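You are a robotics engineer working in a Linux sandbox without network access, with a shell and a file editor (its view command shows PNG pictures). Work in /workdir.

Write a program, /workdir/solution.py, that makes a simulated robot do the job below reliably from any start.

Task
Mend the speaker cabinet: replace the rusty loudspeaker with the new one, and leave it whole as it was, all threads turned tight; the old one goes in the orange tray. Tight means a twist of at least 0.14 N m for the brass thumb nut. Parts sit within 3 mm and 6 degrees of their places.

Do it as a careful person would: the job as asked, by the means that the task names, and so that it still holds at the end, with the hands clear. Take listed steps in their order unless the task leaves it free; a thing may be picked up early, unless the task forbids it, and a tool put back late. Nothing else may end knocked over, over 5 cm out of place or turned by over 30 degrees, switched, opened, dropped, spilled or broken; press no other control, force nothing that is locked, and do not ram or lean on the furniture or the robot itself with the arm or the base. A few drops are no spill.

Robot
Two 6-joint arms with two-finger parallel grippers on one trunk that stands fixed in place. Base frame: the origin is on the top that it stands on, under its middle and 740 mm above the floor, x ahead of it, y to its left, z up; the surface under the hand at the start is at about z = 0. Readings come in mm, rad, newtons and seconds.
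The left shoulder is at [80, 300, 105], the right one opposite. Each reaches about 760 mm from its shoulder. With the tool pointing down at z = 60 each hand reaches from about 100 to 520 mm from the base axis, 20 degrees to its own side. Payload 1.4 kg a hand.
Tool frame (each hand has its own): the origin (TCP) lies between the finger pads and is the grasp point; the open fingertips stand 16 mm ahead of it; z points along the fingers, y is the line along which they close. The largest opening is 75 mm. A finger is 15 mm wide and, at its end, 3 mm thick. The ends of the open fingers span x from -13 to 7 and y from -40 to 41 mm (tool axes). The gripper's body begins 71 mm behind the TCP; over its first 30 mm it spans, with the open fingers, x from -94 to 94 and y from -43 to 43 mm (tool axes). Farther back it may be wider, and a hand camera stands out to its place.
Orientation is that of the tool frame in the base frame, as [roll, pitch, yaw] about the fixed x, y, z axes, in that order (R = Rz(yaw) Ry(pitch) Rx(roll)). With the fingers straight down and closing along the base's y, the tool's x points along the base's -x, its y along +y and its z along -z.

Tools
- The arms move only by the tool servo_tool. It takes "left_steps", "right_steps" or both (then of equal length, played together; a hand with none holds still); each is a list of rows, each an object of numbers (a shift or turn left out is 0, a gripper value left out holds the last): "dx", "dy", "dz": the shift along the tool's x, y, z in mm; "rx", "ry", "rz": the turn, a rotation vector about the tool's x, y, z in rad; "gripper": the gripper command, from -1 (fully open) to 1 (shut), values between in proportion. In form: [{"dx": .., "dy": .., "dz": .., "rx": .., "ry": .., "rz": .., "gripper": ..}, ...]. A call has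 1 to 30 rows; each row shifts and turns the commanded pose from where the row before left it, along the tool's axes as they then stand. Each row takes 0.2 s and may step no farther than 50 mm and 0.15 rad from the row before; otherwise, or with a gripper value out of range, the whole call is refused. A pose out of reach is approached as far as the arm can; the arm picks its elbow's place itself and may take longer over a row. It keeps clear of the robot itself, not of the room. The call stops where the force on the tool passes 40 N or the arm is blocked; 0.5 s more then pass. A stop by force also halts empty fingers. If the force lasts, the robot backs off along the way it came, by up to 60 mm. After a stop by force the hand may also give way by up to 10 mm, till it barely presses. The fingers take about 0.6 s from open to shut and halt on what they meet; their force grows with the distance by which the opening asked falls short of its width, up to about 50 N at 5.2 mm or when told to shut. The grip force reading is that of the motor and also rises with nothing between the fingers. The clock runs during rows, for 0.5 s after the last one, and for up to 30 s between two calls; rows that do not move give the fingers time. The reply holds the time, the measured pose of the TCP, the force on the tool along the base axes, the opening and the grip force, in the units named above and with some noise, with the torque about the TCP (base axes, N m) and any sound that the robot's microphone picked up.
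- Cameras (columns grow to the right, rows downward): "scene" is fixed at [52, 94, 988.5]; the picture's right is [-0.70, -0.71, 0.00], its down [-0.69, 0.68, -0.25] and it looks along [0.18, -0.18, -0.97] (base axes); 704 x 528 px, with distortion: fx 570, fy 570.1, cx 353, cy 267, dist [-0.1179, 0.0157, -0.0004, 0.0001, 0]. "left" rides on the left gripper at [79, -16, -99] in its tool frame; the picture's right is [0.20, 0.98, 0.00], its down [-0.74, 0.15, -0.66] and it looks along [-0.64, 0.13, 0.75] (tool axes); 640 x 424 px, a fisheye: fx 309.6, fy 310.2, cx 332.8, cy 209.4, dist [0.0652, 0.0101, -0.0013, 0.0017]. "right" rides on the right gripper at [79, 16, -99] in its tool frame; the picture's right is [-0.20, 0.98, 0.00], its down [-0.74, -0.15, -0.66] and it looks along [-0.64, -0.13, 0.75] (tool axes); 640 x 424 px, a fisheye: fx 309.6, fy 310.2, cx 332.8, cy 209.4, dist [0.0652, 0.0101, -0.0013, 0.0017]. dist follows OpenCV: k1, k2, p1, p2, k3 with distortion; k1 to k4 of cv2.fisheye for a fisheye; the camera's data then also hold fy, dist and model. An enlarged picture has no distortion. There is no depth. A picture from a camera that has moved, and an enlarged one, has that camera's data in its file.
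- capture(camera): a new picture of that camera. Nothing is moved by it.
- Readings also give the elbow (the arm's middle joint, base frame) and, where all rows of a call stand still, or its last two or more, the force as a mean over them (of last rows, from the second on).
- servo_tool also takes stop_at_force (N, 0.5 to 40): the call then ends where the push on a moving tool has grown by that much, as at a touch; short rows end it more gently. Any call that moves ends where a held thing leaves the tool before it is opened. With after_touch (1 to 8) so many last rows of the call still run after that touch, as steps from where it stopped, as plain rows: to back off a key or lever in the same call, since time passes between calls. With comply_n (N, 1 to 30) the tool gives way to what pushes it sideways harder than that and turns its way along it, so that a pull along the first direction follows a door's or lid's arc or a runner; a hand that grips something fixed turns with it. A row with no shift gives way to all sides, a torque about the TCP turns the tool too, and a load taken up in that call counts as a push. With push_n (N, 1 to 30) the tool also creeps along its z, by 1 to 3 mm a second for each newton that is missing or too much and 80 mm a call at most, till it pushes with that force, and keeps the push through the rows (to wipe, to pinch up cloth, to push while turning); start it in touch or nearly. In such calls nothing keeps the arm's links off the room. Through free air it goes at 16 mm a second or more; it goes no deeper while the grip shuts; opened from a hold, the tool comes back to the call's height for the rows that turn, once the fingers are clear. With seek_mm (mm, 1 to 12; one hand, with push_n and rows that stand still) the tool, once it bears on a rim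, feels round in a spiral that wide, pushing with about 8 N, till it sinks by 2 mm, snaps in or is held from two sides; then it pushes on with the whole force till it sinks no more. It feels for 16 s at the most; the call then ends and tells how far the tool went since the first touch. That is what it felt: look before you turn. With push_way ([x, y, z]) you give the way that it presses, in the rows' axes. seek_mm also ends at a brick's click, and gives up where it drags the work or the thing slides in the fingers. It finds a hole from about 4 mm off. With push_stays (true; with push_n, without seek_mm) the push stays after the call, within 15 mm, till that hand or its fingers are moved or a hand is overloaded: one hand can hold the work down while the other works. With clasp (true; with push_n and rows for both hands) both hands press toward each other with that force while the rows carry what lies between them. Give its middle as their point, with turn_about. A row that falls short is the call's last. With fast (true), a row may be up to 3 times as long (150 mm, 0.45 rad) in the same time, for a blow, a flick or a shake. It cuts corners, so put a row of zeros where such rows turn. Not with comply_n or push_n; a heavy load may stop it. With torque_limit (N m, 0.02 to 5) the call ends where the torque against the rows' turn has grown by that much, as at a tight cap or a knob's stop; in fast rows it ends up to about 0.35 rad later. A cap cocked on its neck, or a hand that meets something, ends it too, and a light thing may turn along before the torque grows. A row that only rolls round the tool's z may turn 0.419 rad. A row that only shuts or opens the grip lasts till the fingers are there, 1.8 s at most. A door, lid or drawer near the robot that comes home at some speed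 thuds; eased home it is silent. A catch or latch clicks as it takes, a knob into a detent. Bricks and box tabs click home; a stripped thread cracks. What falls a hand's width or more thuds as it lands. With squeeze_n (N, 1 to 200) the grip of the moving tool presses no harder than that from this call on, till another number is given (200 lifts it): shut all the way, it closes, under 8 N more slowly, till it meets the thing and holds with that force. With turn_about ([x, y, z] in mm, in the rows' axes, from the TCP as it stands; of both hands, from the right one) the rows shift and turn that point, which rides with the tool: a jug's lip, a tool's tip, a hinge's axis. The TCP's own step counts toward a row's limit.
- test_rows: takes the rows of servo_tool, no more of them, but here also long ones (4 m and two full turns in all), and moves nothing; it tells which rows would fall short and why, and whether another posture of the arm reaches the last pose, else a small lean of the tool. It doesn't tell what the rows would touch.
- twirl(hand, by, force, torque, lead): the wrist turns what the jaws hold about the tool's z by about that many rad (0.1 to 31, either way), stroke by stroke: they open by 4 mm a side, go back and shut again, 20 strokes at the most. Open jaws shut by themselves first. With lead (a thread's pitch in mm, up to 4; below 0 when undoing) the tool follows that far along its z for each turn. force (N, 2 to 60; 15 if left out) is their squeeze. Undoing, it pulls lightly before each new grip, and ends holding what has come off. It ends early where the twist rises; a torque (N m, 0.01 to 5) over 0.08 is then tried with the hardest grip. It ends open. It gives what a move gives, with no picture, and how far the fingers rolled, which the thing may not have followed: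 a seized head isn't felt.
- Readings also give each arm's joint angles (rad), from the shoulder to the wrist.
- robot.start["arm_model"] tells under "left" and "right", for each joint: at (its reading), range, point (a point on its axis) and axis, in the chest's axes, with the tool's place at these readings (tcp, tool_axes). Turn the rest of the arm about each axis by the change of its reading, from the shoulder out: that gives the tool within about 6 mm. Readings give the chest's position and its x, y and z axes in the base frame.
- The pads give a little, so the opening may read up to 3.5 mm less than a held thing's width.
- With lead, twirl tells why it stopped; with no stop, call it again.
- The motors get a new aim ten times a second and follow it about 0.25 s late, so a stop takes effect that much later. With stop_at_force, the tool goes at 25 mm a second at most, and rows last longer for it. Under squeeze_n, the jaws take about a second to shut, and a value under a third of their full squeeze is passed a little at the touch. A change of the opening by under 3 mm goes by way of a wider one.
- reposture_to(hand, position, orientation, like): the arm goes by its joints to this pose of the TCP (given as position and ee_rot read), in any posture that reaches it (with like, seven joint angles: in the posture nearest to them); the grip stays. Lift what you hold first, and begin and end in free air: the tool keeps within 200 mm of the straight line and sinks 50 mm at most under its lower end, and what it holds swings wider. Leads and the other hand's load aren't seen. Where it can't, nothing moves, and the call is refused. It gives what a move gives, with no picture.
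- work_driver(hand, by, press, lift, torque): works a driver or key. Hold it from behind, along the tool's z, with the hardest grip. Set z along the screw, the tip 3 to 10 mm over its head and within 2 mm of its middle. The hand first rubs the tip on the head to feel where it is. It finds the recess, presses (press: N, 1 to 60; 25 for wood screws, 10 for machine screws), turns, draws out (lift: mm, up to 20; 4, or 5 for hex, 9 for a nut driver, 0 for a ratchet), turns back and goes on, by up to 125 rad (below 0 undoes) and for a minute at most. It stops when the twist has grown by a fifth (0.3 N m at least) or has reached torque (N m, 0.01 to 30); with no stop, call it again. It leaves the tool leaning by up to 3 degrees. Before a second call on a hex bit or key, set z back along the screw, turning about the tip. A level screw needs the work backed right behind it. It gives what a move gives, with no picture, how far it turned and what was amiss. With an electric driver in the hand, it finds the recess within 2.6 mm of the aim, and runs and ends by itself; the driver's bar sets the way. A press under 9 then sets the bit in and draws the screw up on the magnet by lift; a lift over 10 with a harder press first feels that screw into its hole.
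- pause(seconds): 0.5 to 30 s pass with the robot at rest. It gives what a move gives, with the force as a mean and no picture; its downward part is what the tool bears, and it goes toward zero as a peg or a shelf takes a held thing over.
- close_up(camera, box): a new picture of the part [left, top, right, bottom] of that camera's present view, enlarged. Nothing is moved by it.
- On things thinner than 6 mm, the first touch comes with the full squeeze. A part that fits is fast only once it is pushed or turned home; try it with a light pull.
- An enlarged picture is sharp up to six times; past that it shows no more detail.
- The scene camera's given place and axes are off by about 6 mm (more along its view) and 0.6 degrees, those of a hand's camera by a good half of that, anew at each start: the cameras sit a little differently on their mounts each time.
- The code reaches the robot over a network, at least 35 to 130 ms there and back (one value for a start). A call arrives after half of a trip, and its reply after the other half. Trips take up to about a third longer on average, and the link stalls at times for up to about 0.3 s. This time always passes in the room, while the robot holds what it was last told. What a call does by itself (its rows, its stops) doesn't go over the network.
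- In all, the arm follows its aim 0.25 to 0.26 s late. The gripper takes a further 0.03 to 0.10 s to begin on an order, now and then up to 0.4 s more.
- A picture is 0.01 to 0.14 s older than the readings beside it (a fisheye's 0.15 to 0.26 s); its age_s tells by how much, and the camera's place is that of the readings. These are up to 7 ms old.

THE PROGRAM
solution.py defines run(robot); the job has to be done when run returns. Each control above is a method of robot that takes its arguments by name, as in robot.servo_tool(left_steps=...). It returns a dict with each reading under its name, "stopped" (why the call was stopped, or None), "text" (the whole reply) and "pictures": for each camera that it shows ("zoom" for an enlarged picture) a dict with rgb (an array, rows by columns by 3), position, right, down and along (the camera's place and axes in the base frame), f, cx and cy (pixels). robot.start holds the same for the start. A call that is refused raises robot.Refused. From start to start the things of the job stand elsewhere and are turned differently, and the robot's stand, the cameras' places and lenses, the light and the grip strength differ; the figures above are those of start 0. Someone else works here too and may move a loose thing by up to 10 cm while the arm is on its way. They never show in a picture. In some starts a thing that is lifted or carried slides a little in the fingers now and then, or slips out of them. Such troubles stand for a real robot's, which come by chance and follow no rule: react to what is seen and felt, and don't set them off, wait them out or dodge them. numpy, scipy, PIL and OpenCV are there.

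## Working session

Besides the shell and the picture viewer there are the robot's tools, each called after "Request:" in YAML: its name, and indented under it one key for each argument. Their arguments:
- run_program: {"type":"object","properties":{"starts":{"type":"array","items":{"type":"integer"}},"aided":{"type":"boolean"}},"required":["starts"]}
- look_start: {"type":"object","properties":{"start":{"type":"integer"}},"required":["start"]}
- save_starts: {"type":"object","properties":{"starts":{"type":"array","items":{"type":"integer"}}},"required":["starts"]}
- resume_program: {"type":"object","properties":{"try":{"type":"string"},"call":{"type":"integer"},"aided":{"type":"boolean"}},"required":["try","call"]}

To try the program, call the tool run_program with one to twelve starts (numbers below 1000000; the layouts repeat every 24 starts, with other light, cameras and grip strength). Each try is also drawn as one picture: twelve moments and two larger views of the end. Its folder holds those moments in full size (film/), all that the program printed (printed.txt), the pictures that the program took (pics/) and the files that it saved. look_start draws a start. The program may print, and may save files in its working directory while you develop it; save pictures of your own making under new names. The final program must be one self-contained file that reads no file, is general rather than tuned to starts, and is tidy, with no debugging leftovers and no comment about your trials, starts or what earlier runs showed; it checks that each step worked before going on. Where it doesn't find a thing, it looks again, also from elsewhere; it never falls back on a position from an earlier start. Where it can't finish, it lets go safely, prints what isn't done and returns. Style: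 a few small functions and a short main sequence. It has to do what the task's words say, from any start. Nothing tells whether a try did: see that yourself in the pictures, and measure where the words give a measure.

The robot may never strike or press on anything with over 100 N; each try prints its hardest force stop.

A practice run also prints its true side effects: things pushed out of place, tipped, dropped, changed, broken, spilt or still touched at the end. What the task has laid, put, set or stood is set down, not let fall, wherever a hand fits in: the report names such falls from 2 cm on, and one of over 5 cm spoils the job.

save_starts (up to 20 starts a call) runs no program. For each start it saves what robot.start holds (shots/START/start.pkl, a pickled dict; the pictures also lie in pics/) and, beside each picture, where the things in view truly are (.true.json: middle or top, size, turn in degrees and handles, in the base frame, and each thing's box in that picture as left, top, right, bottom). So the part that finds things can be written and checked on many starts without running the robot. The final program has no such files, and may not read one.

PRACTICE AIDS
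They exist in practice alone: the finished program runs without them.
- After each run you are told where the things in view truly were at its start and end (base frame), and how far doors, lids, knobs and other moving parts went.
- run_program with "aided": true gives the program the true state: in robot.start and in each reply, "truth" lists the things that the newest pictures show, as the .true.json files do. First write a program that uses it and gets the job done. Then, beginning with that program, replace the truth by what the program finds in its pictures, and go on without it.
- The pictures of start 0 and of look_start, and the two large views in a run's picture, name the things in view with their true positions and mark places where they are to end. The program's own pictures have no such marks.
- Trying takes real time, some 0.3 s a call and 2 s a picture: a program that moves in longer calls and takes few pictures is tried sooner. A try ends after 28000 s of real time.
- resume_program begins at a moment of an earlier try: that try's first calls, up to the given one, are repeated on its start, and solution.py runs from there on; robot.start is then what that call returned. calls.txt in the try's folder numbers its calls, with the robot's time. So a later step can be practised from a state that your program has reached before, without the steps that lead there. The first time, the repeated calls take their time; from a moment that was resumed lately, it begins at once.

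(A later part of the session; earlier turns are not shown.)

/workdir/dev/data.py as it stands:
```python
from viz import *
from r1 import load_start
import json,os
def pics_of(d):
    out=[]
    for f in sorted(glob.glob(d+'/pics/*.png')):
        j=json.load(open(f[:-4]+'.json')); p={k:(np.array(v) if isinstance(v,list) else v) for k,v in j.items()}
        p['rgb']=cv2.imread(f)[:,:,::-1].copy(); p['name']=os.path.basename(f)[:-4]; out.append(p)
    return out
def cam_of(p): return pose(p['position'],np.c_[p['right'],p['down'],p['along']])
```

```bash
cd /workdir/dev; cat job.py
```

```text
# ---------------------------------------------------------------- things

@dataclass(eq=False)
class Thing:
    name: str
    outline: Callable
    half: tuple             # its footprint is a box of these half sides,
    radius: float           # widened all round by this
    height: float
    yaws: np.ndarray        # the turns, and
    cell: float             # the grid, on which it is searched for
    sure: float             # the fit score at which it counts as seen
    contact: float = 0      # the pads take it at this height,
    depth: float = 0        # this far ahead of the TCP
    width: float = 0
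    pose: np.ndarray = None

    def distance(self, points):
        local = apply(inverse(self.pose), points)[..., :2]
        return np.linalg.norm(np.maximum(abs(local) - self.half, 0), axis=-1) - self.radius

    def covers(self, frame):
        return self.pose is not None and bool(self.distance(frame[:3, 3]) <= 0)

    def hull(self):
        rim = circle((0, 0, 0), 1, BRIGHT, 16)[:, :3]
        rim = (self.radius + 2) * rim + np.sign(rim) * (*self.half, 0)
        return np.vstack([rim, rim + self.height * UP])

    def grasps(self, lean):
        yaws = (0, np.pi) if any(self.half) else np.arange(16) * np.pi / 8
        return [hanging(self.contact * UP, yaw, lean) @ pose((0, 0, -self.depth)) for yaw in yaws]


@dataclass
class Place:
    base: Thing             # what the place belongs to; None for the table
    poses: list             # equally good poses in the base's frame
    entry: float            # the height over them at which a thing is still clear
    aim: float              # how well it must be lined up there
    within: float           # how near it must end

    def frame(self):
        return np.eye(4) if self.base is None else self.base.pose


def turned(place, count):
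    return [flat(place, 2 * np.pi * k / count) for k in range(count)]


def level(frame, height=None):
    return flat((*frame[:2, 3], frame[2, 3] if height is None else height), yaw_of(frame))


FLOOR, BAR_SEAT, NUT_SEAT, THREAD_END, TRAY_FLOOR = 12.1, 49.3, 58.2, 63.2, 4.0
STUDS = (-60.0, 60.0)
CLEAR = 84.0
MIDDLE = np.array([250.0, -250.0])
WRIST = np.array([(524, y, z) for y in (-327, -269) for z in (269, 327)])
SURVEY = [((250, -330, 160), -0.4, 0.1), ((200, -230, 165), 0.5, 0.05), ((290, -250, 155), 0.1, 0.3)]
ROUND = [((-30, -40, 150), -0.4, 0.1), ((-30, 40, 155), 0.3, 0.25), ((0, 30, 115), 0.8, 0),
         ((0, -20, 115), 1.4, 0), ((0, 0, 115), -1.1, 0), ((20, -30, 110), 0, 0)]


# ---------------------------------------------------------------- looking about

class Bench:
    """What is known of the table and the things on it, and how the hand gets about among them."""

    def __init__(self, robot):
        self.arm = Arm(robot)
        self.cabinet = Thing("cabinet", cabinet_outline, (105, 75), 0, 71, np.arange(0, 6.28, 0.075), 4, 0.5)
        self.tray = Thing("tray", tray_outline, (64, 80), 0, 25, np.arange(0, 3.14, 0.08), 4, 0.65)
        self.bar = Thing("clamp bar", bar_outline, (71, 10), 0, 9, np.arange(0, 3.14, 0.06), 2, 0.55, 6, 11.5, 20)
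        self.nuts = [Thing("thumb nut", nut_outline, (0, 0), 11, 13, np.zeros(1), 1.5, 0.55, 8.4, 9.1, 21.5) for _ in STUDS]
        self.rusty = Thing("rusty loudspeaker", speaker_outline, (0, 0), 46, 38, np.zeros(1), 2.5, 0.42, 28.5, 8.5, 43.5)
        self.new = Thing("new loudspeaker", new_speaker_outline, (0, 0), 46, 38, np.zeros(1), 2.5, 0.45, 28.5, 8.5, 43.5)
        self.things = [self.cabinet, self.tray, self.bar, self.rusty, self.new, *self.nuts]
        self.held = self.hold = self.green = None
        self.bare, self.wall = np.zeros(TABLE.shape[:2], bool), -np.inf

    def others(self, thing=None):
        return [t for t in self.things if t.pose is not None and t is not thing and t is not self.held]

    def floor(self, frame):
        return FLOOR if self.cabinet.covers(frame) else TRAY_FLOOR if self.tray.covers(frame) else 0.0

    def view(self):
        view = self.arm.view(self.arm.picture(), self.arm.joints())
        return view.hide(self.arm.hand() @ self.hold, [self.held.hull()]) if self.held else view

    def map_table(self, view):
        """Note the bare table in a view; returns the cells in view that aren't bare."""
        tint, shown = view.tints()
        bare = shown & (abs(tint - self.green) < (0.075, 0.12)).all(-1)
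        self.bare |= cv2.morphologyEx(np.uint8(bare), cv2.MORPH_OPEN, np.ones((3, 3))) > 0
        self.wall = TABLE[0, self.bare.sum(0) >= 8, 1].min(initial=MIDDLE[1])
        return shown & ~bare

    def shift(self, thing, frame):
        """Give a thing a new pose; what lies in it goes along."""
        if thing in (self.cabinet, self.tray):
            for part in [t for t in self.others(thing) if thing.covers(t.pose)]:
                part.pose = frame @ inverse(thing.pose) @ part.pose
        thing.pose = frame

    def possible(self, thing, frame):
        """Whether a sighting can be this thing rather than one whose place is known."""
        holder = thing in (self.cabinet, self.tray)
        for other in self.others(thing):
            alike = other.radius == thing.radius and other.half == thing.half
            if other.covers(frame) and (alike or other is self.cabinet and (holder or frame[2, 3] < FLOOR / 2)):
                return False
        return frame[2, 3] < 8 or self.cabinet.covers(frame)

    def spot(self, thing, view, span=130):
        """Whether the thing shows in the view, where it was or round about; it then gets its pose."""
        def fitted(guess):
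            rise, tilt = (2.5, 0.02) if thing is self.cabinet else (0.1 if thing in self.nuts else 1.0, 0.004)
            doubt = [5, 5, rise, tilt, tilt, 0.05 if any(thing.half) else 1e-4]
            frame, score = fit([view], guess, thing.outline, doubt, 14 if thing.cell > 2 else 9)
            elsewhere = np.linalg.norm(gap(last, frame)[:2]) > 15
            return frame, (score - 0.13 * elsewhere) * self.possible(thing, frame)

        last = flat((*self.arm.hand()[:2, 3], 0)) if thing.pose is None else thing.pose
        rest = self.rest(thing, last)
        frame, score = fitted(level(last, rest))
        if score < thing.sure + 0.12 and span:
            for height in {rest, 0.0, FLOOR if thing.width else 0.0}:
                found = view.candidates(thing.outline, level(last, height)[:3, 3], span, yaw_of(last) + thing.yaws, thing.cell)
                frame, score = max([(frame, score)] + [fitted(guess) for guess, merit in found if merit > 0.55], key=lambda r: r[1])
        if score < thing.sure:
            return False
        if thing is self.new:
            frame = frame @ flat((0, 0, 0), view.spoke_turn(frame))
        if thing in (self.bar, self.tray) and np.cos(yaw_of(frame) - yaw_of(last)) < 0:
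            frame = frame @ flat((0, 0, 0), np.pi)
        self.shift(thing, frame)
        return True

    def rest(self, thing, frame):
        """The height at which a thing near this pose would rest."""
        if thing in (self.cabinet, self.tray):
            return 0.0
        levels = [self.floor(frame)] + [BAR_SEAT, NUT_SEAT, THREAD_END] * self.cabinet.covers(frame)
        return min(levels, key=lambda height: abs(height - frame[2, 3]))

    def see(self, thing):
        """Look at a thing from here; returns how far it has moved."""
        before = thing.pose
        if not self.spot(thing, self.view()):
            raise Upset("the %s isn't where it was" % thing.name)
        return np.linalg.norm(gap(before, thing.pose)[:2])

    def lookouts(self, thing):
        """Hand poses to look for a thing from: over its last place, round that, then over the whole table."""
        spots = []
        if thing.pose is not None:
            spots = [(thing.pose[:2, 3] + shift, 140 if any(shift) else 115) for shift in ((0, 0), (-70, 70), (-70, -70), (60, 70), (60, -70))]
        spots += [(self.arm.pivots[0, :2] + r * np.array([np.cos(b), np.sin(b)]), 150) for r in (220, 330) for b in (-0.4, -1, 0.3, 0.9)]
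        for place, height in spots:
            for pull in np.arange(0, 1, 0.1):
                at = place + pull * (MIDDLE - place)
                target = hanging((*at, height), self.arm.bearing(at), 0.15)
                if self.room(target, 75) > 8:
                    yield target
                    break

    def find(self, thing):
        """Look for a thing until it is seen at rest from above."""
        self.arm.grip(75)
        for _ in range(5):
            before = thing.pose
            for count, target in enumerate(self.lookouts(thing)):
                self.travel(target)
                view = self.view()
                self.map_table(view)
                if thing is not self.cabinet and self.cabinet.distance(target[:3, 3]) < 20:
                    self.spot(self.cabinet, view, 0)
                if self.spot(thing, view, 260 if count or before is None else 150):
                    break
            else:
                break
            if before is not None and np.linalg.norm(gap(before, thing.pose)[:2]) < 15:
                return
        raise Trouble("the %s wasn't found" % thing.name)

    def room(self, hand, opening, thing=None):
        """How far, in mm, a hand pose keeps from the joints' ends, the wall, the robot and the things."""
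        arm = self.arm
        joints = arm.solve(hand, arm.true_at)
        if joints is None:
            return -100.0
        body = [(-94, y, z) for y in (-43, 43) for z in (-71, -101)] + [(96, 16, -99), (79, 33, -99), (79, -1, -99), (83, 16, -82)]
        for side in (-1, 1):
            body += [(x, side * (opening / 2 + y), z) for x, y, z in ((6, 4, TIP), (-5, 4, TIP), (-26, 5, -5), (8, 9, -20), (10, 21, -71))]
        points = np.vstack([apply(hand, body), apply(hand @ inverse(arm.read_at(joints)) @ arm.chain(joints)[3], WRIST)])
        gaps = [300 * arm.slack(joints), points[:, 1].min() - self.wall, np.hypot(*points[:, :2].T).min() - 50,
                np.maximum(np.hypot(*(points[:, :2] - arm.pivots[0, :2]).T) - 55, points[:, 2] - 160).min()]
        if not self.cabinet.covers(hand):
            gaps += [np.maximum(t.distance(points), points[:, 2] - t.height - t.pose[2, 3]).min() for t in self.others(thing) if not t.covers(hand)]
        return min(*gaps, 25) - 2 * abs(joints[5])

    def go(self, poses, **options):
        stopped = self.arm.follow(poses, **options)
        if self.held and self.arm.opening() < self.held.width - 6:
            lost, self.held = self.held, None
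            frame = self.arm.hand() @ self.hold
            if np.linalg.norm(gap(lost.pose, frame)[:2]) > 10:
                lost.pose = level(frame, self.floor(frame))
            raise Upset("the %s slipped out of the fingers" % lost.name)
        return stopped

    def move(self, target, stride=25.0, **options):
        return self.go(between(self.arm.hand(), target, stride), **options)

    def clear(self, hand):
        """The pose straight above at which the hand and its load pass over everything."""
        lowest = apply(hand @ self.hold, self.held.hull())[:, 2].min() if self.held else hand[2, 3] - TIP - 2
        return raised(hand, max(CLEAR - lowest, 0))

    def travel(self, target):
        """Go up, round the base and down to a pose at a clear height."""
        arm, target = self.arm, self.clear(target)
        start = self.clear(arm.hand())
        lead = max((1, 0.4, 2.5), key=lambda lead: min(10, *(self.room(p, arm.opening()) for p in arm.arc(start, target, 60, 0.5, lead))))
        if self.go(between(arm.hand(), start, 15) + arm.arc(start, target, lead=lead) + [target]):
            raise Upset("the arm was stopped on its way")

    def survey(self):
        """Learn how the hand camera sits and how the arm errs, with the cabinet as the gauge; map the table."""
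        arm, cabinet, shots, zooms = self.arm, self.cabinet, [], []
        for stand in SURVEY:
            self.travel(hanging(*stand))
            shots.append((arm.picture(), arm.joints()))
            zooms.append(View(arm.picture([220, 120, 460, 300]), arm.mount))
        hand, _ = search([View(pic, arm.mount) for pic, _ in shots], np.eye(4), finger_outline, [4, 4, 4, 0.004, 0.004, 0.004], 14, 4)
        hand, score = fit(zooms, hand, finger_outline, [2, 2, 2, 0.002, 0.002, 0.002], 6)
        if score < 0.5:
            raise Upset("the fingers don't show clearly")
        arm.mount = inverse(hand) @ arm.mount
        found = [fit([view], guess, cabinet_outline, [15, 15, 15, 0.06, 0.06, 0.08], 20) for view in (arm.view(*shot) for shot in shots)
                 for guess, _ in view.candidates(cabinet_outline, np.r_[MIDDLE + (60, 0), 0], 240, cabinet.yaws, cabinet.cell)[:2]]
        frame, score = max(found, key=lambda result: result[1])
        if score < 0.45:
            raise Upset("the cabinet doesn't show")
        centre, sightings = level(frame, 0)[:3, 3], []
        far = np.clip((np.hypot(*(centre - arm.pivots[0])[:2]) - 280) / 500, 0, 0.25)
        for shift, yaw, lean in ROUND:
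            self.travel(hanging(centre + shift, arm.bearing(centre) + yaw, lean + far))
            shots.append((arm.picture(), arm.joints()))
            view = arm.view(*shots[-1])
            seen, score = max((search([view], guess, cabinet_outline, [15, 15, 15, 0.06, 0.06, 0.08], 28, 10)
                               for guess in (frame, frame @ flat((0, 0, 0), np.pi))[:1 if sightings else 2]), key=lambda result: result[1])
            if score > 0.55:
                frame = seen
                sightings.append((arm.joints(), inverse(seen) @ arm.hand()))
        if len(sightings) < 5:
            raise Upset("the cabinet doesn't show clearly")
        frame, miss = arm.calibrate(sightings, frame)
        if miss > 3:
            raise Upset("the sightings of the cabinet disagree")
        cabinet.pose, self.rusty.pose, self.bar.pose = frame, raised(frame, FLOOR), raised(frame, BAR_SEAT)
        for nut, x in zip(self.nuts, STUDS):
            nut.pose = frame @ flat((x, 0, NUT_SEAT))
        views = [arm.view(*shot) for shot in shots]
        tint = np.vstack([tint[shown] for tint, shown in (view.tints() for view in views[:3])])
        self.green = np.median(tint[tint[:, 0] >= np.percentile(tint[:, 0], 80)], 0)
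        for view in views:
            self.map_table(view)
        self.find(self.new)
        self.find(self.tray)

    def parking(self, thing):
        """A free place on the table, near the cabinet and within easy reach."""
        free = cv2.morphologyEx(np.uint8(self.bare), cv2.MORPH_CLOSE, np.ones((3, 3))) > 0
        for other in self.others(thing):
            free &= other.distance(TABLE) > 0
        clearance = CELL * cv2.distanceTransform(np.pad(np.uint8(free), 1), cv2.DIST_L2, 5)[1:-1, 1:-1]
        reach = np.hypot(*np.moveaxis(TABLE[..., :2] - self.arm.pivots[0, :2], -1, 0))
        cost = 0.04 * np.hypot(*np.moveaxis(TABLE[..., :2] - self.cabinet.pose[:2, 3], -1, 0)) + 0.4 * np.maximum(abs(reach - 260) - 85, 0)
        cost += np.maximum(self.wall + 125 - TABLE[..., 1], 0) + np.maximum(170 - np.hypot(TABLE[..., 0], TABLE[..., 1]), 0)
        options = []
        for yaw in yaw_of(self.cabinet.pose) + np.array([0, -0.5, 0.5, -1, 1, 1.57] if any(thing.half) else [0]):
            spine = np.outer(np.linspace(-1, 1, 7), (np.cos(yaw), np.sin(yaw))) * thing.half[0] / CELL
            least = np.min([np.roll(clearance, np.int32(np.round(step)), (0, 1)) for step in spine], 0) - thing.radius - thing.half[1]
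            merit = np.where(least > 12, np.minimum(least, 38) - cost, -np.inf)
            options.append((merit.max(), flat(TABLE[np.unravel_index(merit.argmax(), merit.shape)], yaw)))
        merit, frame = max(options, key=lambda option: option[0])
        if merit < -60:
            raise Trouble("there is no free place for the %s" % thing.name)
        return Place(None, [frame @ turn for turn in turned((0, 0, 0), 1 if any(thing.half) else 8)], 8, 2.5, 15)


# ---------------------------------------------------------------- handling

def line_up(bench, anchor, relative, within):
    """Bring the hand to a pose in a thing's frame, moving and looking in turn."""
    for _ in range(8):
        bench.move(level(anchor.pose) @ relative, 10)
        if bench.see(anchor) > 6:
            raise Upset("the %s has moved" % anchor.name)
        miss = gap(bench.arm.hand(), level(anchor.pose) @ relative)
        if np.linalg.norm(miss[:3] * (1, 1, 0.5)) < within:
            return
    if np.linalg.norm(miss[:3]) > within + 2:
        raise Upset("the hand doesn't get to the %s" % anchor.name)


def choose_grasp(bench, thing, place):
    """The grasp with the most room, both where the thing is and where it goes."""
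    def room(hand):
        return min(bench.room(hand, thing.width + 16, thing), bench.room(bench.clear(hand), thing.width + 16) + 10)

    plans = []
    for lean in (0, 0.1, 0.2, 0.3, 0.42, 0.55):
        rooms = [(room(level(thing.pose) @ grasp), grasp) for grasp in thing.grasps(lean)]
        for here, grasp in sorted(rooms, key=lambda pair: -pair[0])[:2]:
            there = max(room(place.frame() @ goal @ grasp) for goal in place.poses)
            plans.append((min(here, there, 15) + 0.01 * here - 15 * lean, grasp))
        if max(merit for merit, _ in plans) > 13 - 15 * lean:
            break
    merit, grasp = max(plans, key=lambda plan: plan[0])
    if merit < -15:
        raise Trouble("there is no room to take the %s" % thing.name)
    return grasp


def pick(bench, thing, grasp):
    arm = bench.arm
    arm.grip(thing.width + 18)
    bench.travel(level(thing.pose) @ grasp)
    if bench.see(thing) > 10:
        raise Upset("the %s has moved" % thing.name)
    line_up(bench, thing, raised(grasp, thing.height + 7), 2)
    line_up(bench, thing, grasp, 1)
    hold = inverse(arm.hand()) @ level(thing.pose)
    arm.grip(0, squeeze_n=45)
    if abs(arm.opening() - thing.width + 0.5) > 3:
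        raise Upset("the %s isn't well between the fingers" % thing.name)
    bench.held, bench.hold = thing, pose((0, -hold[1, 3] - thing.contact * hold[1, 2], 0)) @ hold
    start, inside = arm.hand(), bench.cabinet.covers(thing.pose)
    seated = inverse(bench.cabinet.pose) @ start
    for rise in (9, 27):
        stuck = bench.move(raised(start, rise), 3, stop_at_force=16)
        if inside:
            bench.see(bench.cabinet)
        if stuck or gap(bench.cabinet.pose @ seated, arm.hand())[2] < rise - 5.5:
            lower(bench, start)
            let_go(bench)
            raise Upset("the %s doesn't come up" % thing.name)


def check_hold(bench):
    """Look how the thing sits in the fingers; returns how far it has slid."""
    arm, thing, hand = bench.arm, bench.held, bench.arm.hand()
    outline = thing.outline(apply(inverse(bench.hold), arm.mount[:3, 3]))[:, :3]
    pixels = project(arm.robot.start["pictures"]["right"], apply(inverse(arm.mount) @ bench.hold, outline))
    box = np.clip(np.r_[pixels.min(0) - 65, pixels.max(0) + 65], 0, (640, 424) * 2)
    view = arm.view(arm.picture(box), arm.joints())
    axes = inverse(bench.hold) @ pose((0, 0, thing.depth))
    best, most = None, 0
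    for x, z, tilt in [(0, 0, 0), (0, 4, 0), (4, 0, 0), (-4, 0, 0), (0, 0, 0.15), (0, 0, -0.15), (0, 8, 0), (0, 0, 0.35), (0, 0, -0.35)]:
        guess = hand @ bench.hold @ axes @ pose((x, 0, z), (0, tilt, 0)) @ inverse(axes)
        frame, score = fit([view], guess, thing.outline, [3, 0.3, 3, 0.003, 0.06, 0.006], 20, axes)
        if score > most:
            best, most = inverse(hand) @ frame, score
        if most > thing.sure + 0.15:
            break
    if most < thing.sure - 0.1:
        raise Upset("the %s doesn't show in the fingers" % thing.name)
    before, bench.hold = bench.hold, best
    return np.linalg.norm(gap(before, best)[:3])


def lower(bench, target):
    """Go down toward a pose in small steps until the load is taken off the hand."""
    arm, pushes = bench.arm, []
    for height in np.arange(arm.hand()[2, 3] - target[2, 3] - 3, -10, -3):
        bench.move(raised(target, height), 2.5)
        pushes.append(arm.push())
        if arm.hand()[2, 3] - target[2, 3] - height > 5.5 or pushes[-1] > min(np.median(pushes), 2) + 6.5:
            return


def let_go(bench):
    arm, thing = bench.arm, bench.held
    thing.pose, bench.held = level(arm.hand() @ bench.hold), None
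    arm.move(raised(arm.hand(), 1))
    arm.grip(thing.width + 14)
    arm.move(raised(arm.hand(), thing.height + 10), 8)


def put(bench, place):
    """Carry the held thing to a place and set it down there."""
    arm, thing = bench.arm, bench.held
    bench.move(bench.clear(arm.hand()), 10)
    check_hold(bench)
    goal = max(place.poses, key=lambda goal: bench.room(place.frame() @ goal @ inverse(bench.hold), thing.width + 14))
    bench.travel(place.frame() @ goal @ inverse(bench.hold))
    if place.base is None:
        thing.pose = goal
        taken = bench.map_table(bench.view()) & (thing.distance(TABLE) < 10)
        if taken.sum() > 12:
            bench.bare &= thing.distance(TABLE) > 10
            raise Upset("the place for the %s is taken" % thing.name)
    elif bench.see(place.base) > 10:
        bench.travel(place.frame() @ goal @ inverse(bench.hold))
    for x, y in [(0, 0), (0, 0), (1.2, 0), (-1.2, 0), (0, 1.2), (0, -1.2)]:
        check_hold(bench)
        relative = goal @ pose((x, y, 0)) @ inverse(bench.hold)
        if place.base is None:
            bench.move(raised(relative, place.entry + 6), 15)
        else:
            line_up(bench, place.base, raised(relative, max(place.entry, 76 - goal[2, 3]) + 3), 2)
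            line_up(bench, place.base, raised(relative, place.entry), place.aim)
        lower(bench, level(place.frame()) @ relative)
        if place.base is not None:
            bench.see(place.base)
        if gap(place.frame() @ relative, arm.hand())[2] < min(place.within, 6):
            return let_go(bench)
        bench.move(raised(arm.hand(), place.entry + 3), 5)
    raise Upset("the %s doesn't go into its place" % thing.name)


def arrived(thing, place):
    miss = gap(level(place.frame()) @ place.poses[0], thing.pose)
    return np.linalg.norm(miss[:2]) < place.within and miss[2] < 5


def bring(bench, thing, place):
    """Take a thing to a place and see that it is there."""
    if bench.held is not thing:
        bench.find(thing)
        if arrived(thing, place):
            return
        pick(bench, thing, choose_grasp(bench, thing, place))
    put(bench, place)
    if place.base is not None:
        bench.see(place.base)
    bench.see(thing)
    if not arrived(thing, place):
        raise Upset("the %s hasn't stayed in its place" % thing.name)


def park(bench, thing):
    bring(bench, thing, bench.parking(thing))


# ---------------------------------------------------------------- the thumb nuts

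SWEEP = 1.4


def on_stud(bench, x, height, angle):
    """The hand's pose, in the cabinet's frame, for a nut at this height; `angle` counts from the arm's bearing."""
    frame = bench.cabinet.pose
    return hanging((x, 0, height + 17.5), bench.arm.bearing(apply(frame, (x, 0, 0))) - yaw_of(frame) + angle)


def nut_height(bench, nut, x):
    """See the cabinet and the nut on its stud; returns how high the nut stands."""
    view = bench.view()
    if not bench.spot(bench.cabinet, view):
        raise Upset("the cabinet isn't where it was")
    frame = bench.cabinet.pose
    guess = frame @ flat((x, 0, (inverse(frame) @ nut.pose)[2, 3]))
    found, score = fit([view], guess, nut_outline, [0.6, 0.6, 3, 0.003, 0.003, 1e-4], 9)
    if score < nut.sure - 0.1:
        raise Upset("the thumb nut doesn't show on its stud")
    nut.pose = found
    return (inverse(frame) @ found)[2, 3]


def take_nut(bench, nut, x, angle, squeeze):
    """Swing the open hand round to an angle and grip the nut there; returns the nut's height."""
    arm, cabinet = bench.arm, bench.cabinet
    height = (inverse(cabinet.pose) @ nut.pose)[2, 3]
    arm.grip(34)
    if np.linalg.norm(gap(arm.hand(), nut.pose)[:3]) > 22:
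        bench.travel(cabinet.pose @ on_stud(bench, x, height, angle))
        line_up(bench, cabinet, on_stud(bench, x, height + 22, angle), 1.5)
    target = level(cabinet.pose) @ on_stud(bench, x, height, angle)
    arm.follow(arm.arc(arm.hand(), target, 8, 0.35), fast=True)
    height = nut_height(bench, nut, x)
    for _ in range(4):
        target = level(cabinet.pose) @ on_stud(bench, x, height, angle)
        if np.linalg.norm(gap(arm.hand(), target)[:3] * (1, 1, 0.6)) < 0.9:
            break
        arm.move(target)
    arm.grip(0, squeeze_n=squeeze)
    if abs(arm.opening() - nut.width + 0.5) > 3:
        raise Upset("the thumb nut isn't well between the fingers")
    return height


def stroke(bench, x, start, end, rise, **options):
    arm, frame = bench.arm, level(bench.cabinet.pose)
    height = (inverse(frame) @ arm.hand())[2, 3] - 17.5
    return arm.follow(arm.arc(frame @ on_stud(bench, x, height, start), frame @ on_stud(bench, x, height + rise, end), 8, 0.28), fast=True, **options)


def unscrew(bench, nut, x):
    """Turn a nut until it has stood near the thread's end for some strokes."""
    heights = []
    while len(heights) < 20 and sum(height > min(heights[0] + 3.7, THREAD_END - 0.7) for height in heights) < 5:
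        heights.append(take_nut(bench, nut, x, -SWEEP, 50 if len(heights) % 4 == 0 else 30))
        stroke(bench, x, -SWEEP, SWEEP, 2.5)
    bench.arm.grip(34)


def tighten(bench, nut, x, drag):
    """Turn on slowly, reading the twist; returns the most that the nut bore beyond the wrist's own drag."""
    arm, twists = bench.arm, [0, 0]
    take_nut(bench, nut, x, SWEEP, 50)
    frame = level(bench.cabinet.pose)
    height = (inverse(frame) @ arm.hand())[2, 3] - 17.5
    for angle in SWEEP - 0.05 * np.arange(1, 26):
        arm.move(frame @ on_stud(bench, x, height, angle))
        twists.append(arm.twist() - drag)
        if np.mean(twists[-3:]) > 0.24:
            break
    return np.convolve(twists, np.ones(3) / 3).max()


def screw_down(bench, nut, x):
    drags = [0.07]
    for count in range(30):
        height = take_nut(bench, nut, x, SWEEP, 30)
        if count > 7 and height > THREAD_END - 0.8:
            break
        if not stroke(bench, x, SWEEP, -SWEEP, -1.5, torque_limit=0.12):
            drags.append(bench.arm.twist())
        elif height < NUT_SEAT + 2.5 and tighten(bench, nut, x, np.median(drags)) > 0.19:
            bench.arm.grip(34)
            return
    park(bench, nut)
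    raise Upset("a thumb nut doesn't run down its thread")


def stud(bench, x):
    return Place(bench.cabinet, turned((x, 0, THREAD_END), 8), 10.5, 0.5, 4)


def take_off(bench, nut, x):
    if bench.held is not nut:
        bench.find(nut)
        if arrived(nut, stud(bench, x)):
            unscrew(bench, nut, x)
    park(bench, nut)


def put_on(bench, nut, x):
    bring(bench, nut, stud(bench, x))
    screw_down(bench, nut, x)


# ---------------------------------------------------------------- the job

def persist(bench, step, *args):
    """Do a step, beginning it again after each upset."""
    for attempt in range(8):
        try:
            if bench.held and attempt % 3 == 0:
                park(bench, bench.held)
            return step(bench, *args)
        except Upset as upset:
            print("Starting over:", upset)
            if not bench.held:
                bench.arm.grip(max(bench.arm.opening() + 14, 60))
    raise Trouble("it failed again and again")


def withdraw(bench):
    if bench.held:
        persist(bench, park, bench.held)
    bench.arm.grip(75)
    bench.travel(hanging((*MIDDLE, 150), 0, 0.1))


def run(robot):
    bench = Bench(robot)
    cabinet, nuts = bench.cabinet, list(zip(bench.nuts, STUDS))
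    steps = [("look the table over", Bench.survey),
             *[("take off a thumb nut", take_off, *pair) for pair in nuts],
             ("take off the clamp bar", park, bench.bar),
             ("put the rusty loudspeaker in the tray", bring, bench.rusty, Place(bench.tray, turned(TRAY_FLOOR * UP, 8), 10, 2.5, 14)),
             ("seat the new loudspeaker", bring, bench.new, Place(cabinet, turned(FLOOR * UP, 6), 9, 0.8, 2.5)),
             ("put the clamp bar on", bring, bench.bar, Place(cabinet, turned(BAR_SEAT * UP, 1), 24.5, 0.6, 2.5)),
             *[("screw a thumb nut tight", put_on, *pair) for pair in nuts]]
    try:
        while steps:
            persist(bench, *steps[0][1:])
            steps.pop(0)
    except (Trouble, robot.Refused) as trouble:
        print("Stopped: %s. Not done: %s." % (trouble, "; ".join(step[0] for step in steps)))
    withdraw(bench)
```

```bash
cd /workdir/dev; cat hook.py; cat mk; cat fv.py; ls; ls ../runs | tail -20
```

```text
# ================================================================ DEV ONLY
import pickle, sys, time, functools, traceback
np.set_printoptions(precision=2, suppress=True, linewidth=220)
OUT = open('trace.txt', 'w'); LOG = []; STATE = {}; DEPTH = [0]; NPIC = [0]
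def say(*a):
    r = STATE['bench'].arm.reply if 'bench' in STATE else {'t': 0}
    print('%6.1f %4d' % (r['t'], STATE.get('n', 0)), ' ' * DEPTH[0], *a, file=OUT, flush=True)
def short(a):
    if isinstance(a, Thing): return a.name.split()[0 if 'loud' in a.name else -1]
    if isinstance(a, (float, np.floating)): return round(float(a), 2)
    if isinstance(a, (int, str, bool)) or a is None: return a
    if isinstance(a, np.ndarray) and a.shape == (4, 4): return np.round(np.r_[a[:3, 3], np.degrees(yaw_of(a))], 1)
    if isinstance(a, Place): return 'Place%s' % short(a.poses[0])
    return ''
def traced(f, enter=True, extra=None):
    @functools.wraps(f)
    def g(*a, **k):
        if enter: say('>', f.__name__, *[short(x) for x in a[1:]])
        DEPTH[0] += 1
        try: r = f(*a, **k)
        except Exception as e:
            DEPTH[0] -= 1; say('!', f.__name__, e); raise
        DEPTH[0] -= 1
        if extra or not enter: say('<', f.__name__, *[short(x) for x in a[1:]], '=', short(r), extra(*a, r=r, **k) if extra else '')
        return r
    return g
def true_of(thing):
    T = [t for t in STATE.get('truth', []) if thing.name in t['name'] and 'centre' in t]
    if not T or thing.pose is None: return ''
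    t = min(T, key=lambda t: np.hypot(*(thing.pose[:2, 3] - t['centre'][:2])))
    return 'true %s %s tilt %s' % (t['centre'], t['yaw'], t['tilt'])
_fit = fit; FITS = []
def fit(views, guess, outline, *a, **k):
    f, s = _fit(views, guess, outline, *a, **k); FITS.append((outline.__name__, f, s))
    if len(views) == 1 and 'id' in views[0].pic: LOG.append(dict(id=views[0].pic['id'], camera=views[0].camera, hand=views[0].camera @ inverse(STATE['bench'].arm.mount), opening=STATE['bench'].arm.opening(), outline=outline.__name__, guess=guess, frame=f, score=s))
    return f, s
def scores():
    s = [round(float(f[2]), 2) for f in FITS]; FITS.clear(); return s[:12]
def force(b): r = b.arm.reply; return 'F %s Mz %s w %s %s' % (r['right_force'], r['right_moment'][2], r['right_gripper_width'], (r['stopped'] or '')[:70])
class Spy:
    def __init__(self, robot): self.r = robot; self.start = robot.start; self.Refused = robot.Refused
    def __getattr__(self, n):
        def call(**k):
            r = getattr(self.r, n)(**k); STATE['n'] = STATE.get('n', 0) + 1
            if 'truth' in r and r['truth']: STATE['truth'] = r['truth']
            for p in r.get('pictures', {}).values(): p['id'] = STATE['n']
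            if n == 'servo_tool':
                extra = [l for l in r['text'].split('\n') if not l.startswith(('left', 'right_', 'chest', 't:', 'right joints allow'))]
                if extra and 'torque grew' not in extra[0]: say('*', extra, r['right_force'])
                STATE['fmax'] = max(STATE.get('fmax', 0), np.linalg.norm(r['right_force']))
            return r
        return call
_init = Bench.__init__
def init(self, robot): _init(self, robot); STATE['bench'] = self
Bench.__init__ = init
Bench.spot = traced(Bench.spot, False, lambda b, t, *a, r: '%s %s %s' % (scores(), short(t.pose), true_of(t)))
Bench.find = traced(Bench.find); Bench.survey = traced(Bench.survey, True, lambda b, r: 'wall %s green %s' % (b.wall, b.green))
Bench.travel = traced(Bench.travel, False, lambda b, t, r: '%s %s' % (gap(b.arm.hand(), b.clear(t))[:3], max(scores(), default='') if b.green is None else ''))
Arm.calibrate = traced(Arm.calibrate, False, lambda a, *x, r: '%s %s %s miss %.2f mount %s %s' % (np.degrees(a.errors[:6]), a.errors[6:9], short(r[0]), r[1], a.mount[:3, 3] - MOUNT_PLACE, scores()))
Bench.parking = traced(Bench.parking, False)
line_up = traced(line_up, False, lambda b, an, rel, w, r: gap(b.arm.hand(), level(an.pose) @ rel) * [1, 1, 1, 57, 57, 57])
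choose_grasp = traced(choose_grasp, False, lambda b, t, p, r: 'lean %.2f room %.0f' % (np.arccos(-r[2, 2]), b.room(level(t.pose) @ r, t.width + 16, t)))
check_hold = traced(check_hold, False, lambda b, r: '%s %s tilt %s' % (scores(), b.hold[:3, 3], np.degrees(b.hold[:2, 2])))
pick = traced(pick, True, lambda b, *a, r: force(b)); put = traced(put); let_go = traced(let_go)
_lower = lower
def lower(bench, target):
    L = []; m = bench.move
    def mv(t, *a, **k): m(t, *a, **k); L.append('%s%s' % (np.round(gap(target, bench.arm.hand())[:3], 1), bench.arm.push()))
    bench.move = mv
    try: _lower(bench, target)
    finally: del bench.move; say('lower', *L)
take_nut = traced(take_nut, False, lambda b, n, x, a, s, r: '%s %s %s %s' % (scores(), (inverse(b.cabinet.pose) @ b.arm.hand())[:3, 3], short(b.cabinet.pose), true_of(n)))
stroke = traced(stroke, False, lambda b, *a, r, **k: force(b))
_tighten = tighten
def tighten(bench, nut, x, drag):
    L = []; t = bench.arm.twist
    bench.arm.twist = lambda: (L.append(t()), L[-1])[1]
    try: return _tighten(bench, nut, x, drag)
    finally: del bench.arm.twist; say('tighten', drag, L)
_persist = persist
def persist(bench, step, *a):
    say('=====', step.__name__, *[short(x) for x in a]); SNAP.append((STATE.get('n', 0), step.__name__, snapshot(bench)))
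    return _persist(bench, step, *a)
SNAP = []
def snapshot(b): return dict(errors=b.arm.errors, mount=b.arm.mount, poses=[t.pose for t in b.things], bare=b.bare.copy(), wall=b.wall, green=b.green)
_spot = Bench.spot
def spot(self, thing, view, *a):
    quiet = sys._getframe(1).f_code.co_name == 'nut_height'
    return (_spot.__wrapped__ if quiet else _spot)(self, thing, view, *a)
Bench.spot = spot
_run = run
def run(robot):
    t0 = time.time()
    try: _run(Spy(robot))
    except Exception: say(traceback.format_exc()); print(traceback.format_exc()[-600:])
    finally:
        say('end fmax', STATE.get('fmax'), 'real', round(time.time() - t0), 'cpu', round(time.process_time()))
        pickle.dump((LOG, SNAP), open('fits.pkl', 'wb'))
#!/bin/bash
cd /workdir/dev; cat "$@" > ../solution.py; python3 -m py_compile ../solution.py
"""fv.py RUN id[:k],id[:k] [W] [crop] : overlay logged fits"""
import sys
from data import *
d=sorted(glob.glob('/workdir/runs/%s*'%sys.argv[1]))[-1]
LOG,SNAP=pickle.load(open(d+'/fits.pkl','rb'))
FILES=sorted(glob.glob(d+'/pics/*.png'),key=lambda f:int(os.path.basename(f).split('_')[0]))[3:]
CALLS=[int(l.split()[0]) for l in open(d+'/calls.txt') if 'capture' in l or 'close_up' in l]
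def pic_of(d,i):
    f=FILES[CALLS.index(i)]; j=json.load(open(f[:-4]+'.json')); p={k:(np.array(v) if isinstance(v,list) else v) for k,v in j.items()}
    p['rgb']=cv2.imread(f)[:,:,::-1].copy(); return p
ims=[]
for a in sys.argv[2].split(','):
    i=int(a.split(':')[0]); L=[l for l in LOG if l['id']==i]
    if not L: ims.append(pic_of(d,i)['rgb'][:,:,::-1]); continue
    l=L[int(a.split(':')[1])] if ':' in a else max(L,key=lambda l:l['score'])
    v=View(pic_of(d,i),l['camera']).hide(l['hand'],hand_hulls(l['opening'])); o=globals()[l['outline']]
    print(i,[(x['outline'][:3],round(x['score'],2),x['frame'][:3,3].round(1).tolist()) for x in L][:6])
    if len(sys.argv)>4:
        im=draw(v,l['frame'],o,s=4); c=np.int32(v.pixels(np.array([[0,0,6.]]),l['frame'])[0]*4); r=int(sys.argv[4])*4
        im=np.pad(im,((r,r),(r,r),(0,0)))[c[1]:c[1]+2*r,c[0]:c[0]+2*r].copy()
    else: im=draw(v,l['frame'],o)
    cv2.putText(im,a,(5,18),0,.6,(255,255,0),1); ims.append(im)
W=int(sys.argv[3]) if len(sys.argv)>3 else 640
sheet(ims,max(1,1920//W),W)
S.pkl
core.py
core_v1.py
data.py
dbg.py
e1.py
e2.py
e3.py
e4.py
e5.py
e6.py
e7.py
e8.py
e9.py
fing.npy
fit0.py
fv.py
hook.py
job.py
job_v1.py
lib0.py
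m1.py
m2.py
m3.py
mk
r1.py
s1.py
s2.py
show.py
t1.py
t10.py
t11.py
t2.py
t3.py
t4.py
t5.py
t6.py
t7.py
t8.py
t9.py
viz.py
015_start2
015_start4
015_start5
015_start7
015_start8
016_start22
017_start22
018_start3
019_start3
020_start3
021_start0
022_start0
023_start1
023_start15
023_start2
023_start22
023_start3
023_start4
023_start5
023_start7
```

```bash
cd /workdir/runs; cat 023_start3/trace.txt | cut -c1-260 | head -120
```

```text
   0.0    0  ===== survey
   0.0    0  > survey
   2.4    1   < travel [ 250.  -330.   160.   157.1] = None [-3.  -0.1  0.3] 
   5.2    4   < travel [ 200.  -230.   165.  -151.4] = None [ 1.6 -0.8  0. ] 
   7.6    7   < travel [ 290.  -250.   155.  -174.3] = None [ 2.3  0.6 -1.2] 
  12.0   10   < travel [ 201.5 -165.8  150.  -157.5] = None [-2.17 -0.11  1.5 ] 0.99
  15.0   12   < travel [ 201.5  -85.8  155.  -117.4] = None [0.23 0.89 0.9 ] 0.83
  17.9   14   < travel [231.5 -95.8 115.  -88.7] = None [ 0.13 -1.21 -0.3 ] 0.86
  20.8   16   < travel [ 231.5 -145.8  115.   -54.4] = None [-1.77 -1.01 -0.5 ] 0.84
  26.5   18   < travel [ 231.5 -125.8  115.   162.4] = None [ 0.93  0.89 -0.6 ] 0.92
  30.2   20   < travel [ 251.5 -155.8  110.  -134.6] = None [ 0.23 -0.01  0.1 ] 0.87
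  30.2   21   < calibrate  [ 242.1 -119.1   -0.4  -83.6] =  [-0.   -0.62 -0.15 -1.7   0.45  2.46] [-8.01 -1.28 -3.5 ] [ 247.1 -112.     0.   -86.3] miss 0.72 mount [-0.63 -0.82  5.06] [0.87, 0.87, 0.87, 0.87, 0.87, 0.87, 0.87, 0.87, 0.87]
  30.2   21   > find new
  35.1   23    < travel [ 260.1 -358.5  150.   163.7] = None [-1.72 -0.35  0.04] 
  35.1   24    < spot new  260 = True [0.09, 0.78, 0.52] [ 251.1 -330.5   -0.2  -24. ] true [250.0, -330.0, 19.0] 177.0 tilt 0
  36.9   25    < travel [ 251.1 -330.5  115.   170.9] = None [1.44 0.18 0.27] 
  36.9   26    < spot new  150 = True [0.72] [ 251.5 -331.8    0.9   -2.9] true [250.0, -330.0, 19.0] 177.0 tilt 0
  36.9   26   > find tray
  39.5   28    < travel [ 260.1 -358.5  150.   163.7] = None [-1.12 -0.42  0.01] 
  39.5   29    < spot tray  260 = False [0.0] None 
  41.3   30    < travel [ 221.5 -344.   150.   164.7] = None [-1.63 -0.27 -0.21] 
  41.3   31    < spot tray  260 = False [0.06, 1.0, 1.0] None 
  43.8   32    < travel [ 270.2 -234.9  150.  -162.8] = None [ 3.02  1.48 -0.76] 
  43.8   33    < spot cabinet  0 = True [0.83] [ 247.7 -111.7   -0.3  -86.4] true [246.0, -111.0, 36.0] -86.0 tilt 0
  43.8   33    < spot tray  260 = False [0.2, 0.64, 0.48, 0.52, 0.8] None 
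  46.5   34    < travel [ 196.8 -127.6  150.  -128.4] = None [-2.1   0.95  0.3 ] 
  46.5   35    < spot cabinet  0 = True [0.84] [ 247.3 -111.8   -0.3  -86.3] true [246.0, -111.0, 36.0] -86.0 tilt 0
  46.5   35    < spot tray  260 = True [0.2, 0.96, 0.56, 0.75, 0.7] [286.6  97.   -0.9  89.9] 
  49.7   36    < travel [ 282.9   62.3  115.  -121.6] = None [-0.25 -2.11  0.15] 
  49.7   37    < spot tray  150 = True [0.76, 1.0, 0.48, 0.45, 0.46] [284.5  96.8  -0.7  90.2] true [285.0, 97.0, 13.0] -90.0 tilt 0
  49.7   37  < survey = None wall -440.0 green [0.13 0.2 ]
  49.7   37  ===== take_off nut -60.0
  49.7   37  > find nut
  53.1   39   < travel [ 243.3  -52.1  115.  -126.5] = None [0.56 0.43 0.46] 
  53.1   40   < spot cabinet  0 = True [0.84] [ 247.8 -112.1    0.2  -86.4] true [246.0, -111.0, 36.0] -86.0 tilt 0
  53.1   40   < spot nut  150 = True [0.63, 0.63, 0.95, 0.31] [244.  -51.9  58.2 -86.4] true [242.0, -51.0, 64.0] -86.0 tilt 0
  57.9   42   < travel [244.3 -52.1  75.7 153.2] = None [ 0.36  1.54 -0.45] 
  58.8   44    < spot cabinet  = True [0.84] [ 246.  -111.4    0.1  -86.4] true [246.0, -111.0, 36.0] -86.0 tilt 0
  59.8   46    < spot cabinet  = True [0.85] [ 246.1 -111.6    0.1  -86.2] true [246.0, -111.0, 36.0] -86.0 tilt 0
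  59.8   46   < line_up cabinet [ -60.     0.    97.5 -120.4] 1.5 = None [-0.48  0.83  0.33 -0.06 -0.11  0.25]
  63.4   50  < take_nut nut -60.0 -1.4 50 = 57.8 [0.83, 0.83] [-60.09  -0.09  74.13] [ 246.2 -110.8   -0.3  -86.2] true [242.0, -51.0, 64.0] -86.0 tilt 0
  66.0   51  < stroke -60.0 -1.4 1.4 2.5 = None F [2.4, 2.0, -0.6] Mz -0.03 w 20.8 
  73.4   57  < take_nut nut -60.0 -1.4 30 = 58.82 [0.85, 0.78] [-60.23  -0.32  76.44] [ 246.6 -111.7   -0.   -87. ] true [242.0, -51.0, 65.0] 74.0 tilt 0
  76.0   58  < stroke -60.0 -1.4 1.4 2.5 = None F [3.4, 3.3, -0.4] Mz -0.03 w 20.5 
  81.3   62  < take_nut nut -60.0 -1.4 30 = 58.8 [0.84, 0.79] [-59.92  -0.11  76.48] [ 246.6 -111.6    0.2  -87. ] true [242.0, -51.0, 65.0] -126.0 tilt 0
  84.2   63  < stroke -60.0 -1.4 1.4 2.5 = None F [1.0, 0.7, -0.5] Mz -0.03 w 20.5 
  90.3   68  < take_nut nut -60.0 -1.4 30 = 59.02 [0.83, 0.8] [-59.91   0.08  77.4 ] [ 246.6 -112.     0.2  -87.1] true [242.0, -51.0, 65.0] 32.0 tilt 0
  92.9   69  < stroke -60.0 -1.4 1.4 2.5 = None F [3.6, 4.1, -0.5] Mz -0.07 w 20.8 
  98.7   74  < take_nut nut -60.0 -1.4 50 = 59.09 [0.83, 0.77] [-60.46  -0.3   76.25] [ 246.4 -111.7   -0.4  -86.9] true [242.0, -51.0, 66.0] -168.0 tilt 0
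 101.4   75  < stroke -60.0 -1.4 1.4 2.5 = None F [1.6, -2.0, -0.6] Mz -0.06 w 20.5 
 107.5   80  < take_nut nut -60.0 -1.4 30 = 60.17 [0.83, 0.79] [-60.51   0.44  77.5 ] [ 246.7 -112.1    0.2  -86.6] true [242.0, -51.0, 66.0] -9.0 tilt 0
 110.2   81  < stroke -60.0 -1.4 1.4 2.5 = None F [2.7, 3.0, -1.4] Mz -0.08 w 20.5 
 117.0   87  < take_nut nut -60.0 -1.4 30 = 60.04 [0.83, 0.74] [-60.6    0.01  77.14] [ 247.  -112.1   -0.1  -86.7] true [242.0, -51.0, 66.0] 151.0 tilt 0
 119.7   88  < stroke -60.0 -1.4 1.4 2.5 = None F [3.4, 3.6, 0.2] Mz -0.05 w 20.8 
 125.8   93  < take_nut nut -60.0 -1.4 30 = 60.13 [0.83, 0.78] [-60.    -0.18  77.56] [ 246.3 -111.6   -0.   -87.1] true [242.0, -51.0, 67.0] -49.0 tilt 0
 128.6   94  < stroke -60.0 -1.4 1.4 2.5 = None F [2.4, 4.0, -0.9] Mz -0.04 w 20.8 
 134.3   99  < take_nut nut -60.0 -1.4 50 = 60.84 [0.85, 0.81] [-59.65   0.2   78.52] [ 246.7 -111.4    0.1  -86.9] true [242.0, -51.0, 67.0] 112.0 tilt 0
 137.0  100  < stroke -60.0 -1.4 1.4 2.5 = None F [0.1, -2.6, -4.0] Mz -0.06 w 20.5 
 144.0  106  < take_nut nut -60.0 -1.4 30 = 61.36 [0.84, 0.76] [-60.01  -0.46  79.04] [ 246.5 -112.1    0.1  -86.9] true [242.0, -51.0, 68.0] -90.0 tilt 0
 146.6  107  < stroke -60.0 -1.4 1.4 2.5 = None F [1.0, -0.9, -0.6] Mz -0.05 w 20.8 
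 153.6  113  < take_nut nut -60.0 -1.4 30 = 61.81 [0.83, 0.85] [-60.17  -0.85  79.92] [ 246.4 -111.4    0.1  -87. ] true [242.0, -51.0, 68.0] 70.0 tilt 0
 156.2  114  < stroke -60.0 -1.4 1.4 2.5 = None F [3.6, 3.0, -0.6] Mz -0.06 w 20.8 
 163.4  120  < take_nut nut -60.0 -1.4 30 = 61.96 [0.83, 0.77] [-60.35  -0.57  78.94] [ 246.5 -111.7   -0.3  -86.9] true [242.0, -51.0, 68.0] -130.0 tilt 0
 166.0  121  < stroke -60.0 -1.4 1.4 2.5 = None F [3.6, 4.3, 0.6] Mz -0.07 w 20.5 
 171.7  126  < take_nut nut -60.0 -1.4 50 = 62.88 [0.86, 0.78] [-60.23   0.17  80.9 ] [ 246.4 -112.    -0.   -87.2] true [242.0, -51.0, 69.0] 29.0 tilt 0
 174.4  127  < stroke -60.0 -1.4 1.4 2.5 = None F [4.7, 4.7, -2.5] Mz -0.04 w 20.8 
 181.2  132  < take_nut nut -60.0 -1.4 30 = 62.68 [0.83, 0.74] [-60.68  -0.44  80.86] [ 246.7 -112.6   -0.6  -86.9] true [242.0, -51.0, 69.0] -172.0 tilt 0
 183.9  133  < stroke -60.0 -1.4 1.4 2.5 = None F [1.7, 3.3, -0.6] Mz -0.02 w 20.8 
 190.8  139  < take_nut nut -60.0 -1.4 30 = 62.5 [0.85, 0.78] [-60.1    0.01  80.61] [ 246.5 -111.7   -0.1  -87.2] true [242.0, -50.0, 70.0] -11.0 tilt 0
 193.5  140  < stroke -60.0 -1.4 1.4 2.5 = None F [1.5, 3.5, 1.1] Mz -0.05 w 20.5 
 194.7  141  < parking nut = Place[ 124.  -128.     0.   -87.2] 
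 194.7  141  > find nut
 199.6  143   < travel [ 243.7  -51.7  115.  -126.5] = None [ 0.76  0.35 -0.42] 
 199.6  144   < spot cabinet  0 = True [0.84] [ 248.  -112.6    0.4  -86.5] true [246.0, -111.0, 36.0] -86.0 tilt 0
 199.6  144   < spot nut  150 = True [0.66, 0.66, 0.33] [244.2 -52.   63.2 -86.5] true [242.0, -51.0, 69.0] 147.0 tilt 0
 199.6  144  < choose_grasp nut Place[ 124.  -128.     0.   -87.2] = [  0.   -0.   17.5 -45. ] lean 0.00 room 25
 199.6  144  > pick nut [  0.   -0.   17.5 -45. ]
 203.7  146   < travel [ 244.2  -52.    80.7 -131.5] = None [ 0.32 -0.08 -0.41] 
 203.7  147   < spot nut  = True [0.57, 0.57, 0.76] [243.6 -52.2  63.2 -86.5] true [242.0, -51.0, 69.0] 147.0 tilt 0
 204.8  149    < spot nut  = False [0.46, 0.46, 0.75] [243.6 -52.2  63.2 -86.5] true [242.0, -51.0, 69.0] 147.0 tilt 0
 204.8  149   ! line_up the thumb nut isn't where it was
 204.8  149  ! pick the thumb nut isn't where it was
 206.3  150  > find nut
 209.0  152   < travel [ 243.6  -52.2  115.  -126.6] = None [-0.56  1.13  1.82] 
 209.0  153   < spot cabinet  0 = True [0.84] [ 246.9 -111.3    0.   -86.1] true [246.0, -111.0, 36.0] -86.0 tilt 0
 209.0  153   < spot nut  150 = True [0.71] [242.6 -51.1  63.2 -86.1] true [242.0, -51.0, 69.0] 147.0 tilt 0
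 214.9  155   < travel [243.2 -51.4  80.7 153.4] = None [ 0.2  -0.52 -0.18] 
 215.7  157    < spot cabinet  = True [0.87] [ 246.9 -112.3    0.3  -86.5] true [246.0, -111.0, 36.0] -86.0 tilt 0
 215.7  157   < line_up cabinet [ -60.     0.   102.7 -120.5] 1.5 = None [ 0.01 -0.78 -0.   -0.29  0.06 -0.28]
 220.3  162  < take_nut nut -60.0 -1.4 50 = 62.48 [0.85, 0.7] [-60.41  -1.35  78.78] [ 247.  -112.1   -0.8  -86.5] true [242.0, -51.0, 69.0] 146.0 tilt 1
 222.9  163  < stroke -60.0 -1.4 1.4 2.5 = None F [1.8, 1.1, 1.0] Mz -0.02 w 20.5 
 229.1  168  < take_nut nut -60.0 -1.4 30 = 63.2 [0.83, 0.81] [-60.61   0.13  80.49] [ 246.7 -112.     0.4  -87.1] true [243.0, -51.0, 69.0] -54.0 tilt 0
 231.7  169  < stroke -60.0 -1.4 1.4 2.5 = None F [2.0, 0.9, 1.2] Mz -0.01 w 20.8 
 238.0  174  < take_nut nut -60.0 -1.4 30 = 63.2 [0.83, 0.85] [-60.87   0.54  81.15] [ 246.8 -112.1   -0.2  -86.6] true [243.0, -51.0, 69.0] 107.0 tilt 0
 240.7  175  < stroke -60.0 -1.4 1.4 2.5 = None F [2.4, 4.0, 0.9] Mz -0.05 w 20.5 
 246.8  180  < take_nut nut -60.0 -1.4 30 = 63.32 [0.83, 0.76] [-59.66   0.02  81.28] [ 247.  -111.6    0.3  -86.8] true [242.0, -51.0, 69.0] -95.0 tilt 0
 249.5  181  < stroke -60.0 -1.4 1.4 2.5 = None F [-1.2, -0.6, 0.3] Mz -0.02 w 20.8 
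 255.4  186  < take_nut nut -60.0 -1.4 50 = 63.04 [0.83, 0.72] [-59.67  -0.05  79.61] [ 246.6 -111.7    0.1  -86.8] true [242.0, -51.0, 69.0] 66.0 tilt 0
 258.0  187  < stroke -60.0 -1.4 1.4 2.5 = None F [1.4, 3.2, 0.8] Mz -0.02 w 20.8 
 264.1  192  < take_nut nut -60.0 -1.4 30 = 63.11 [0.87, 0.7] [-60.18  -0.75  80.47] [ 246.8 -111.9   -0.2  -87.1] true [242.0, -51.0, 69.0] -133.0 tilt 0
 266.8  193  < stroke -60.0 -1.4 1.4 2.5 = None F [0.3, 1.2, 0.4] Mz -0.05 w 20.5 
 268.0  194  < parking nut = Place[ 124.  -124.     0.   -87.1] 
 268.0  194  > find nut
 272.8  196   < travel [ 243.2  -51.7  115.  -126.4] = None [1.12 0.98 0.49] 
 272.8  197   < spot cabinet  0 = True [0.85] [ 247.7 -112.3   -0.1  -86.4] true [246.0, -111.0, 36.0] -86.0 tilt 0
 272.8  197   < spot nut  150 = True [0.71] [243.7 -52.5  63.2 -86.4] true [243.0, -51.0, 69.0] 23.0 tilt 0
 272.8  197  < choose_grasp nut Place[ 124.  -124.     0.   -87.1] = [  0.   -0.   17.5 -45. ] lean 0.00 room 25
 272.8  197  > pick nut [  0.   -0.   17.5 -45. ]
 276.8  199   < travel [ 243.7  -52.5   80.7 -131.4] = None [-1.27 -0.03  0.18] 
 276.8  200   < spot nut  = True [0.57, 0.57, 0.78] [243.3 -52.8  63.2 -86.4] true [243.0, -51.0, 69.0] 23.0 tilt 0
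 277.9  202    < spot nut  = False [0.55, 0.55, 0.78] [243.3 -52.8  63.2 -86.4] true [243.0, -51.0, 69.0] 23.0 tilt 0
 277.9  202   ! line_up the thumb nut isn't where it was
 277.9  202  ! pick the thumb nut isn't where it was
 279.3  203  > find nut
 282.0  205   < travel [ 243.3  -52.8  115.  -126.6] = None [-0.65  0.38  0.13] 
 282.0  206   < spot cabinet  0 = True [0.84] [ 247.  -111.     0.3  -86.1] true [246.0, -111.0, 36.0] -86.0 tilt 0
 282.0  206   < spot nut  150 = True [0.65, 0.39, 0.65, 0.86, 0.32, 0.43] [243.1 -51.   63.2 -86.1] true [243.0, -51.0, 69.0] 23.0 tilt 0
 288.1  208   < travel [243.2 -51.2  80.7 153.4] = None [ 1.36 -0.69 -0.18] 
 288.9  210    < spot cabinet  = True [0.88] [ 247.  -112.3    0.3  -86.6] true [246.0, -111.0, 36.0] -86.0 tilt 0
 289.9  212    < spot cabinet  = True [0.85] [ 246.8 -112.8    0.   -86.5] true [246.0, -111.0, 36.0] -86.0 tilt 0
```

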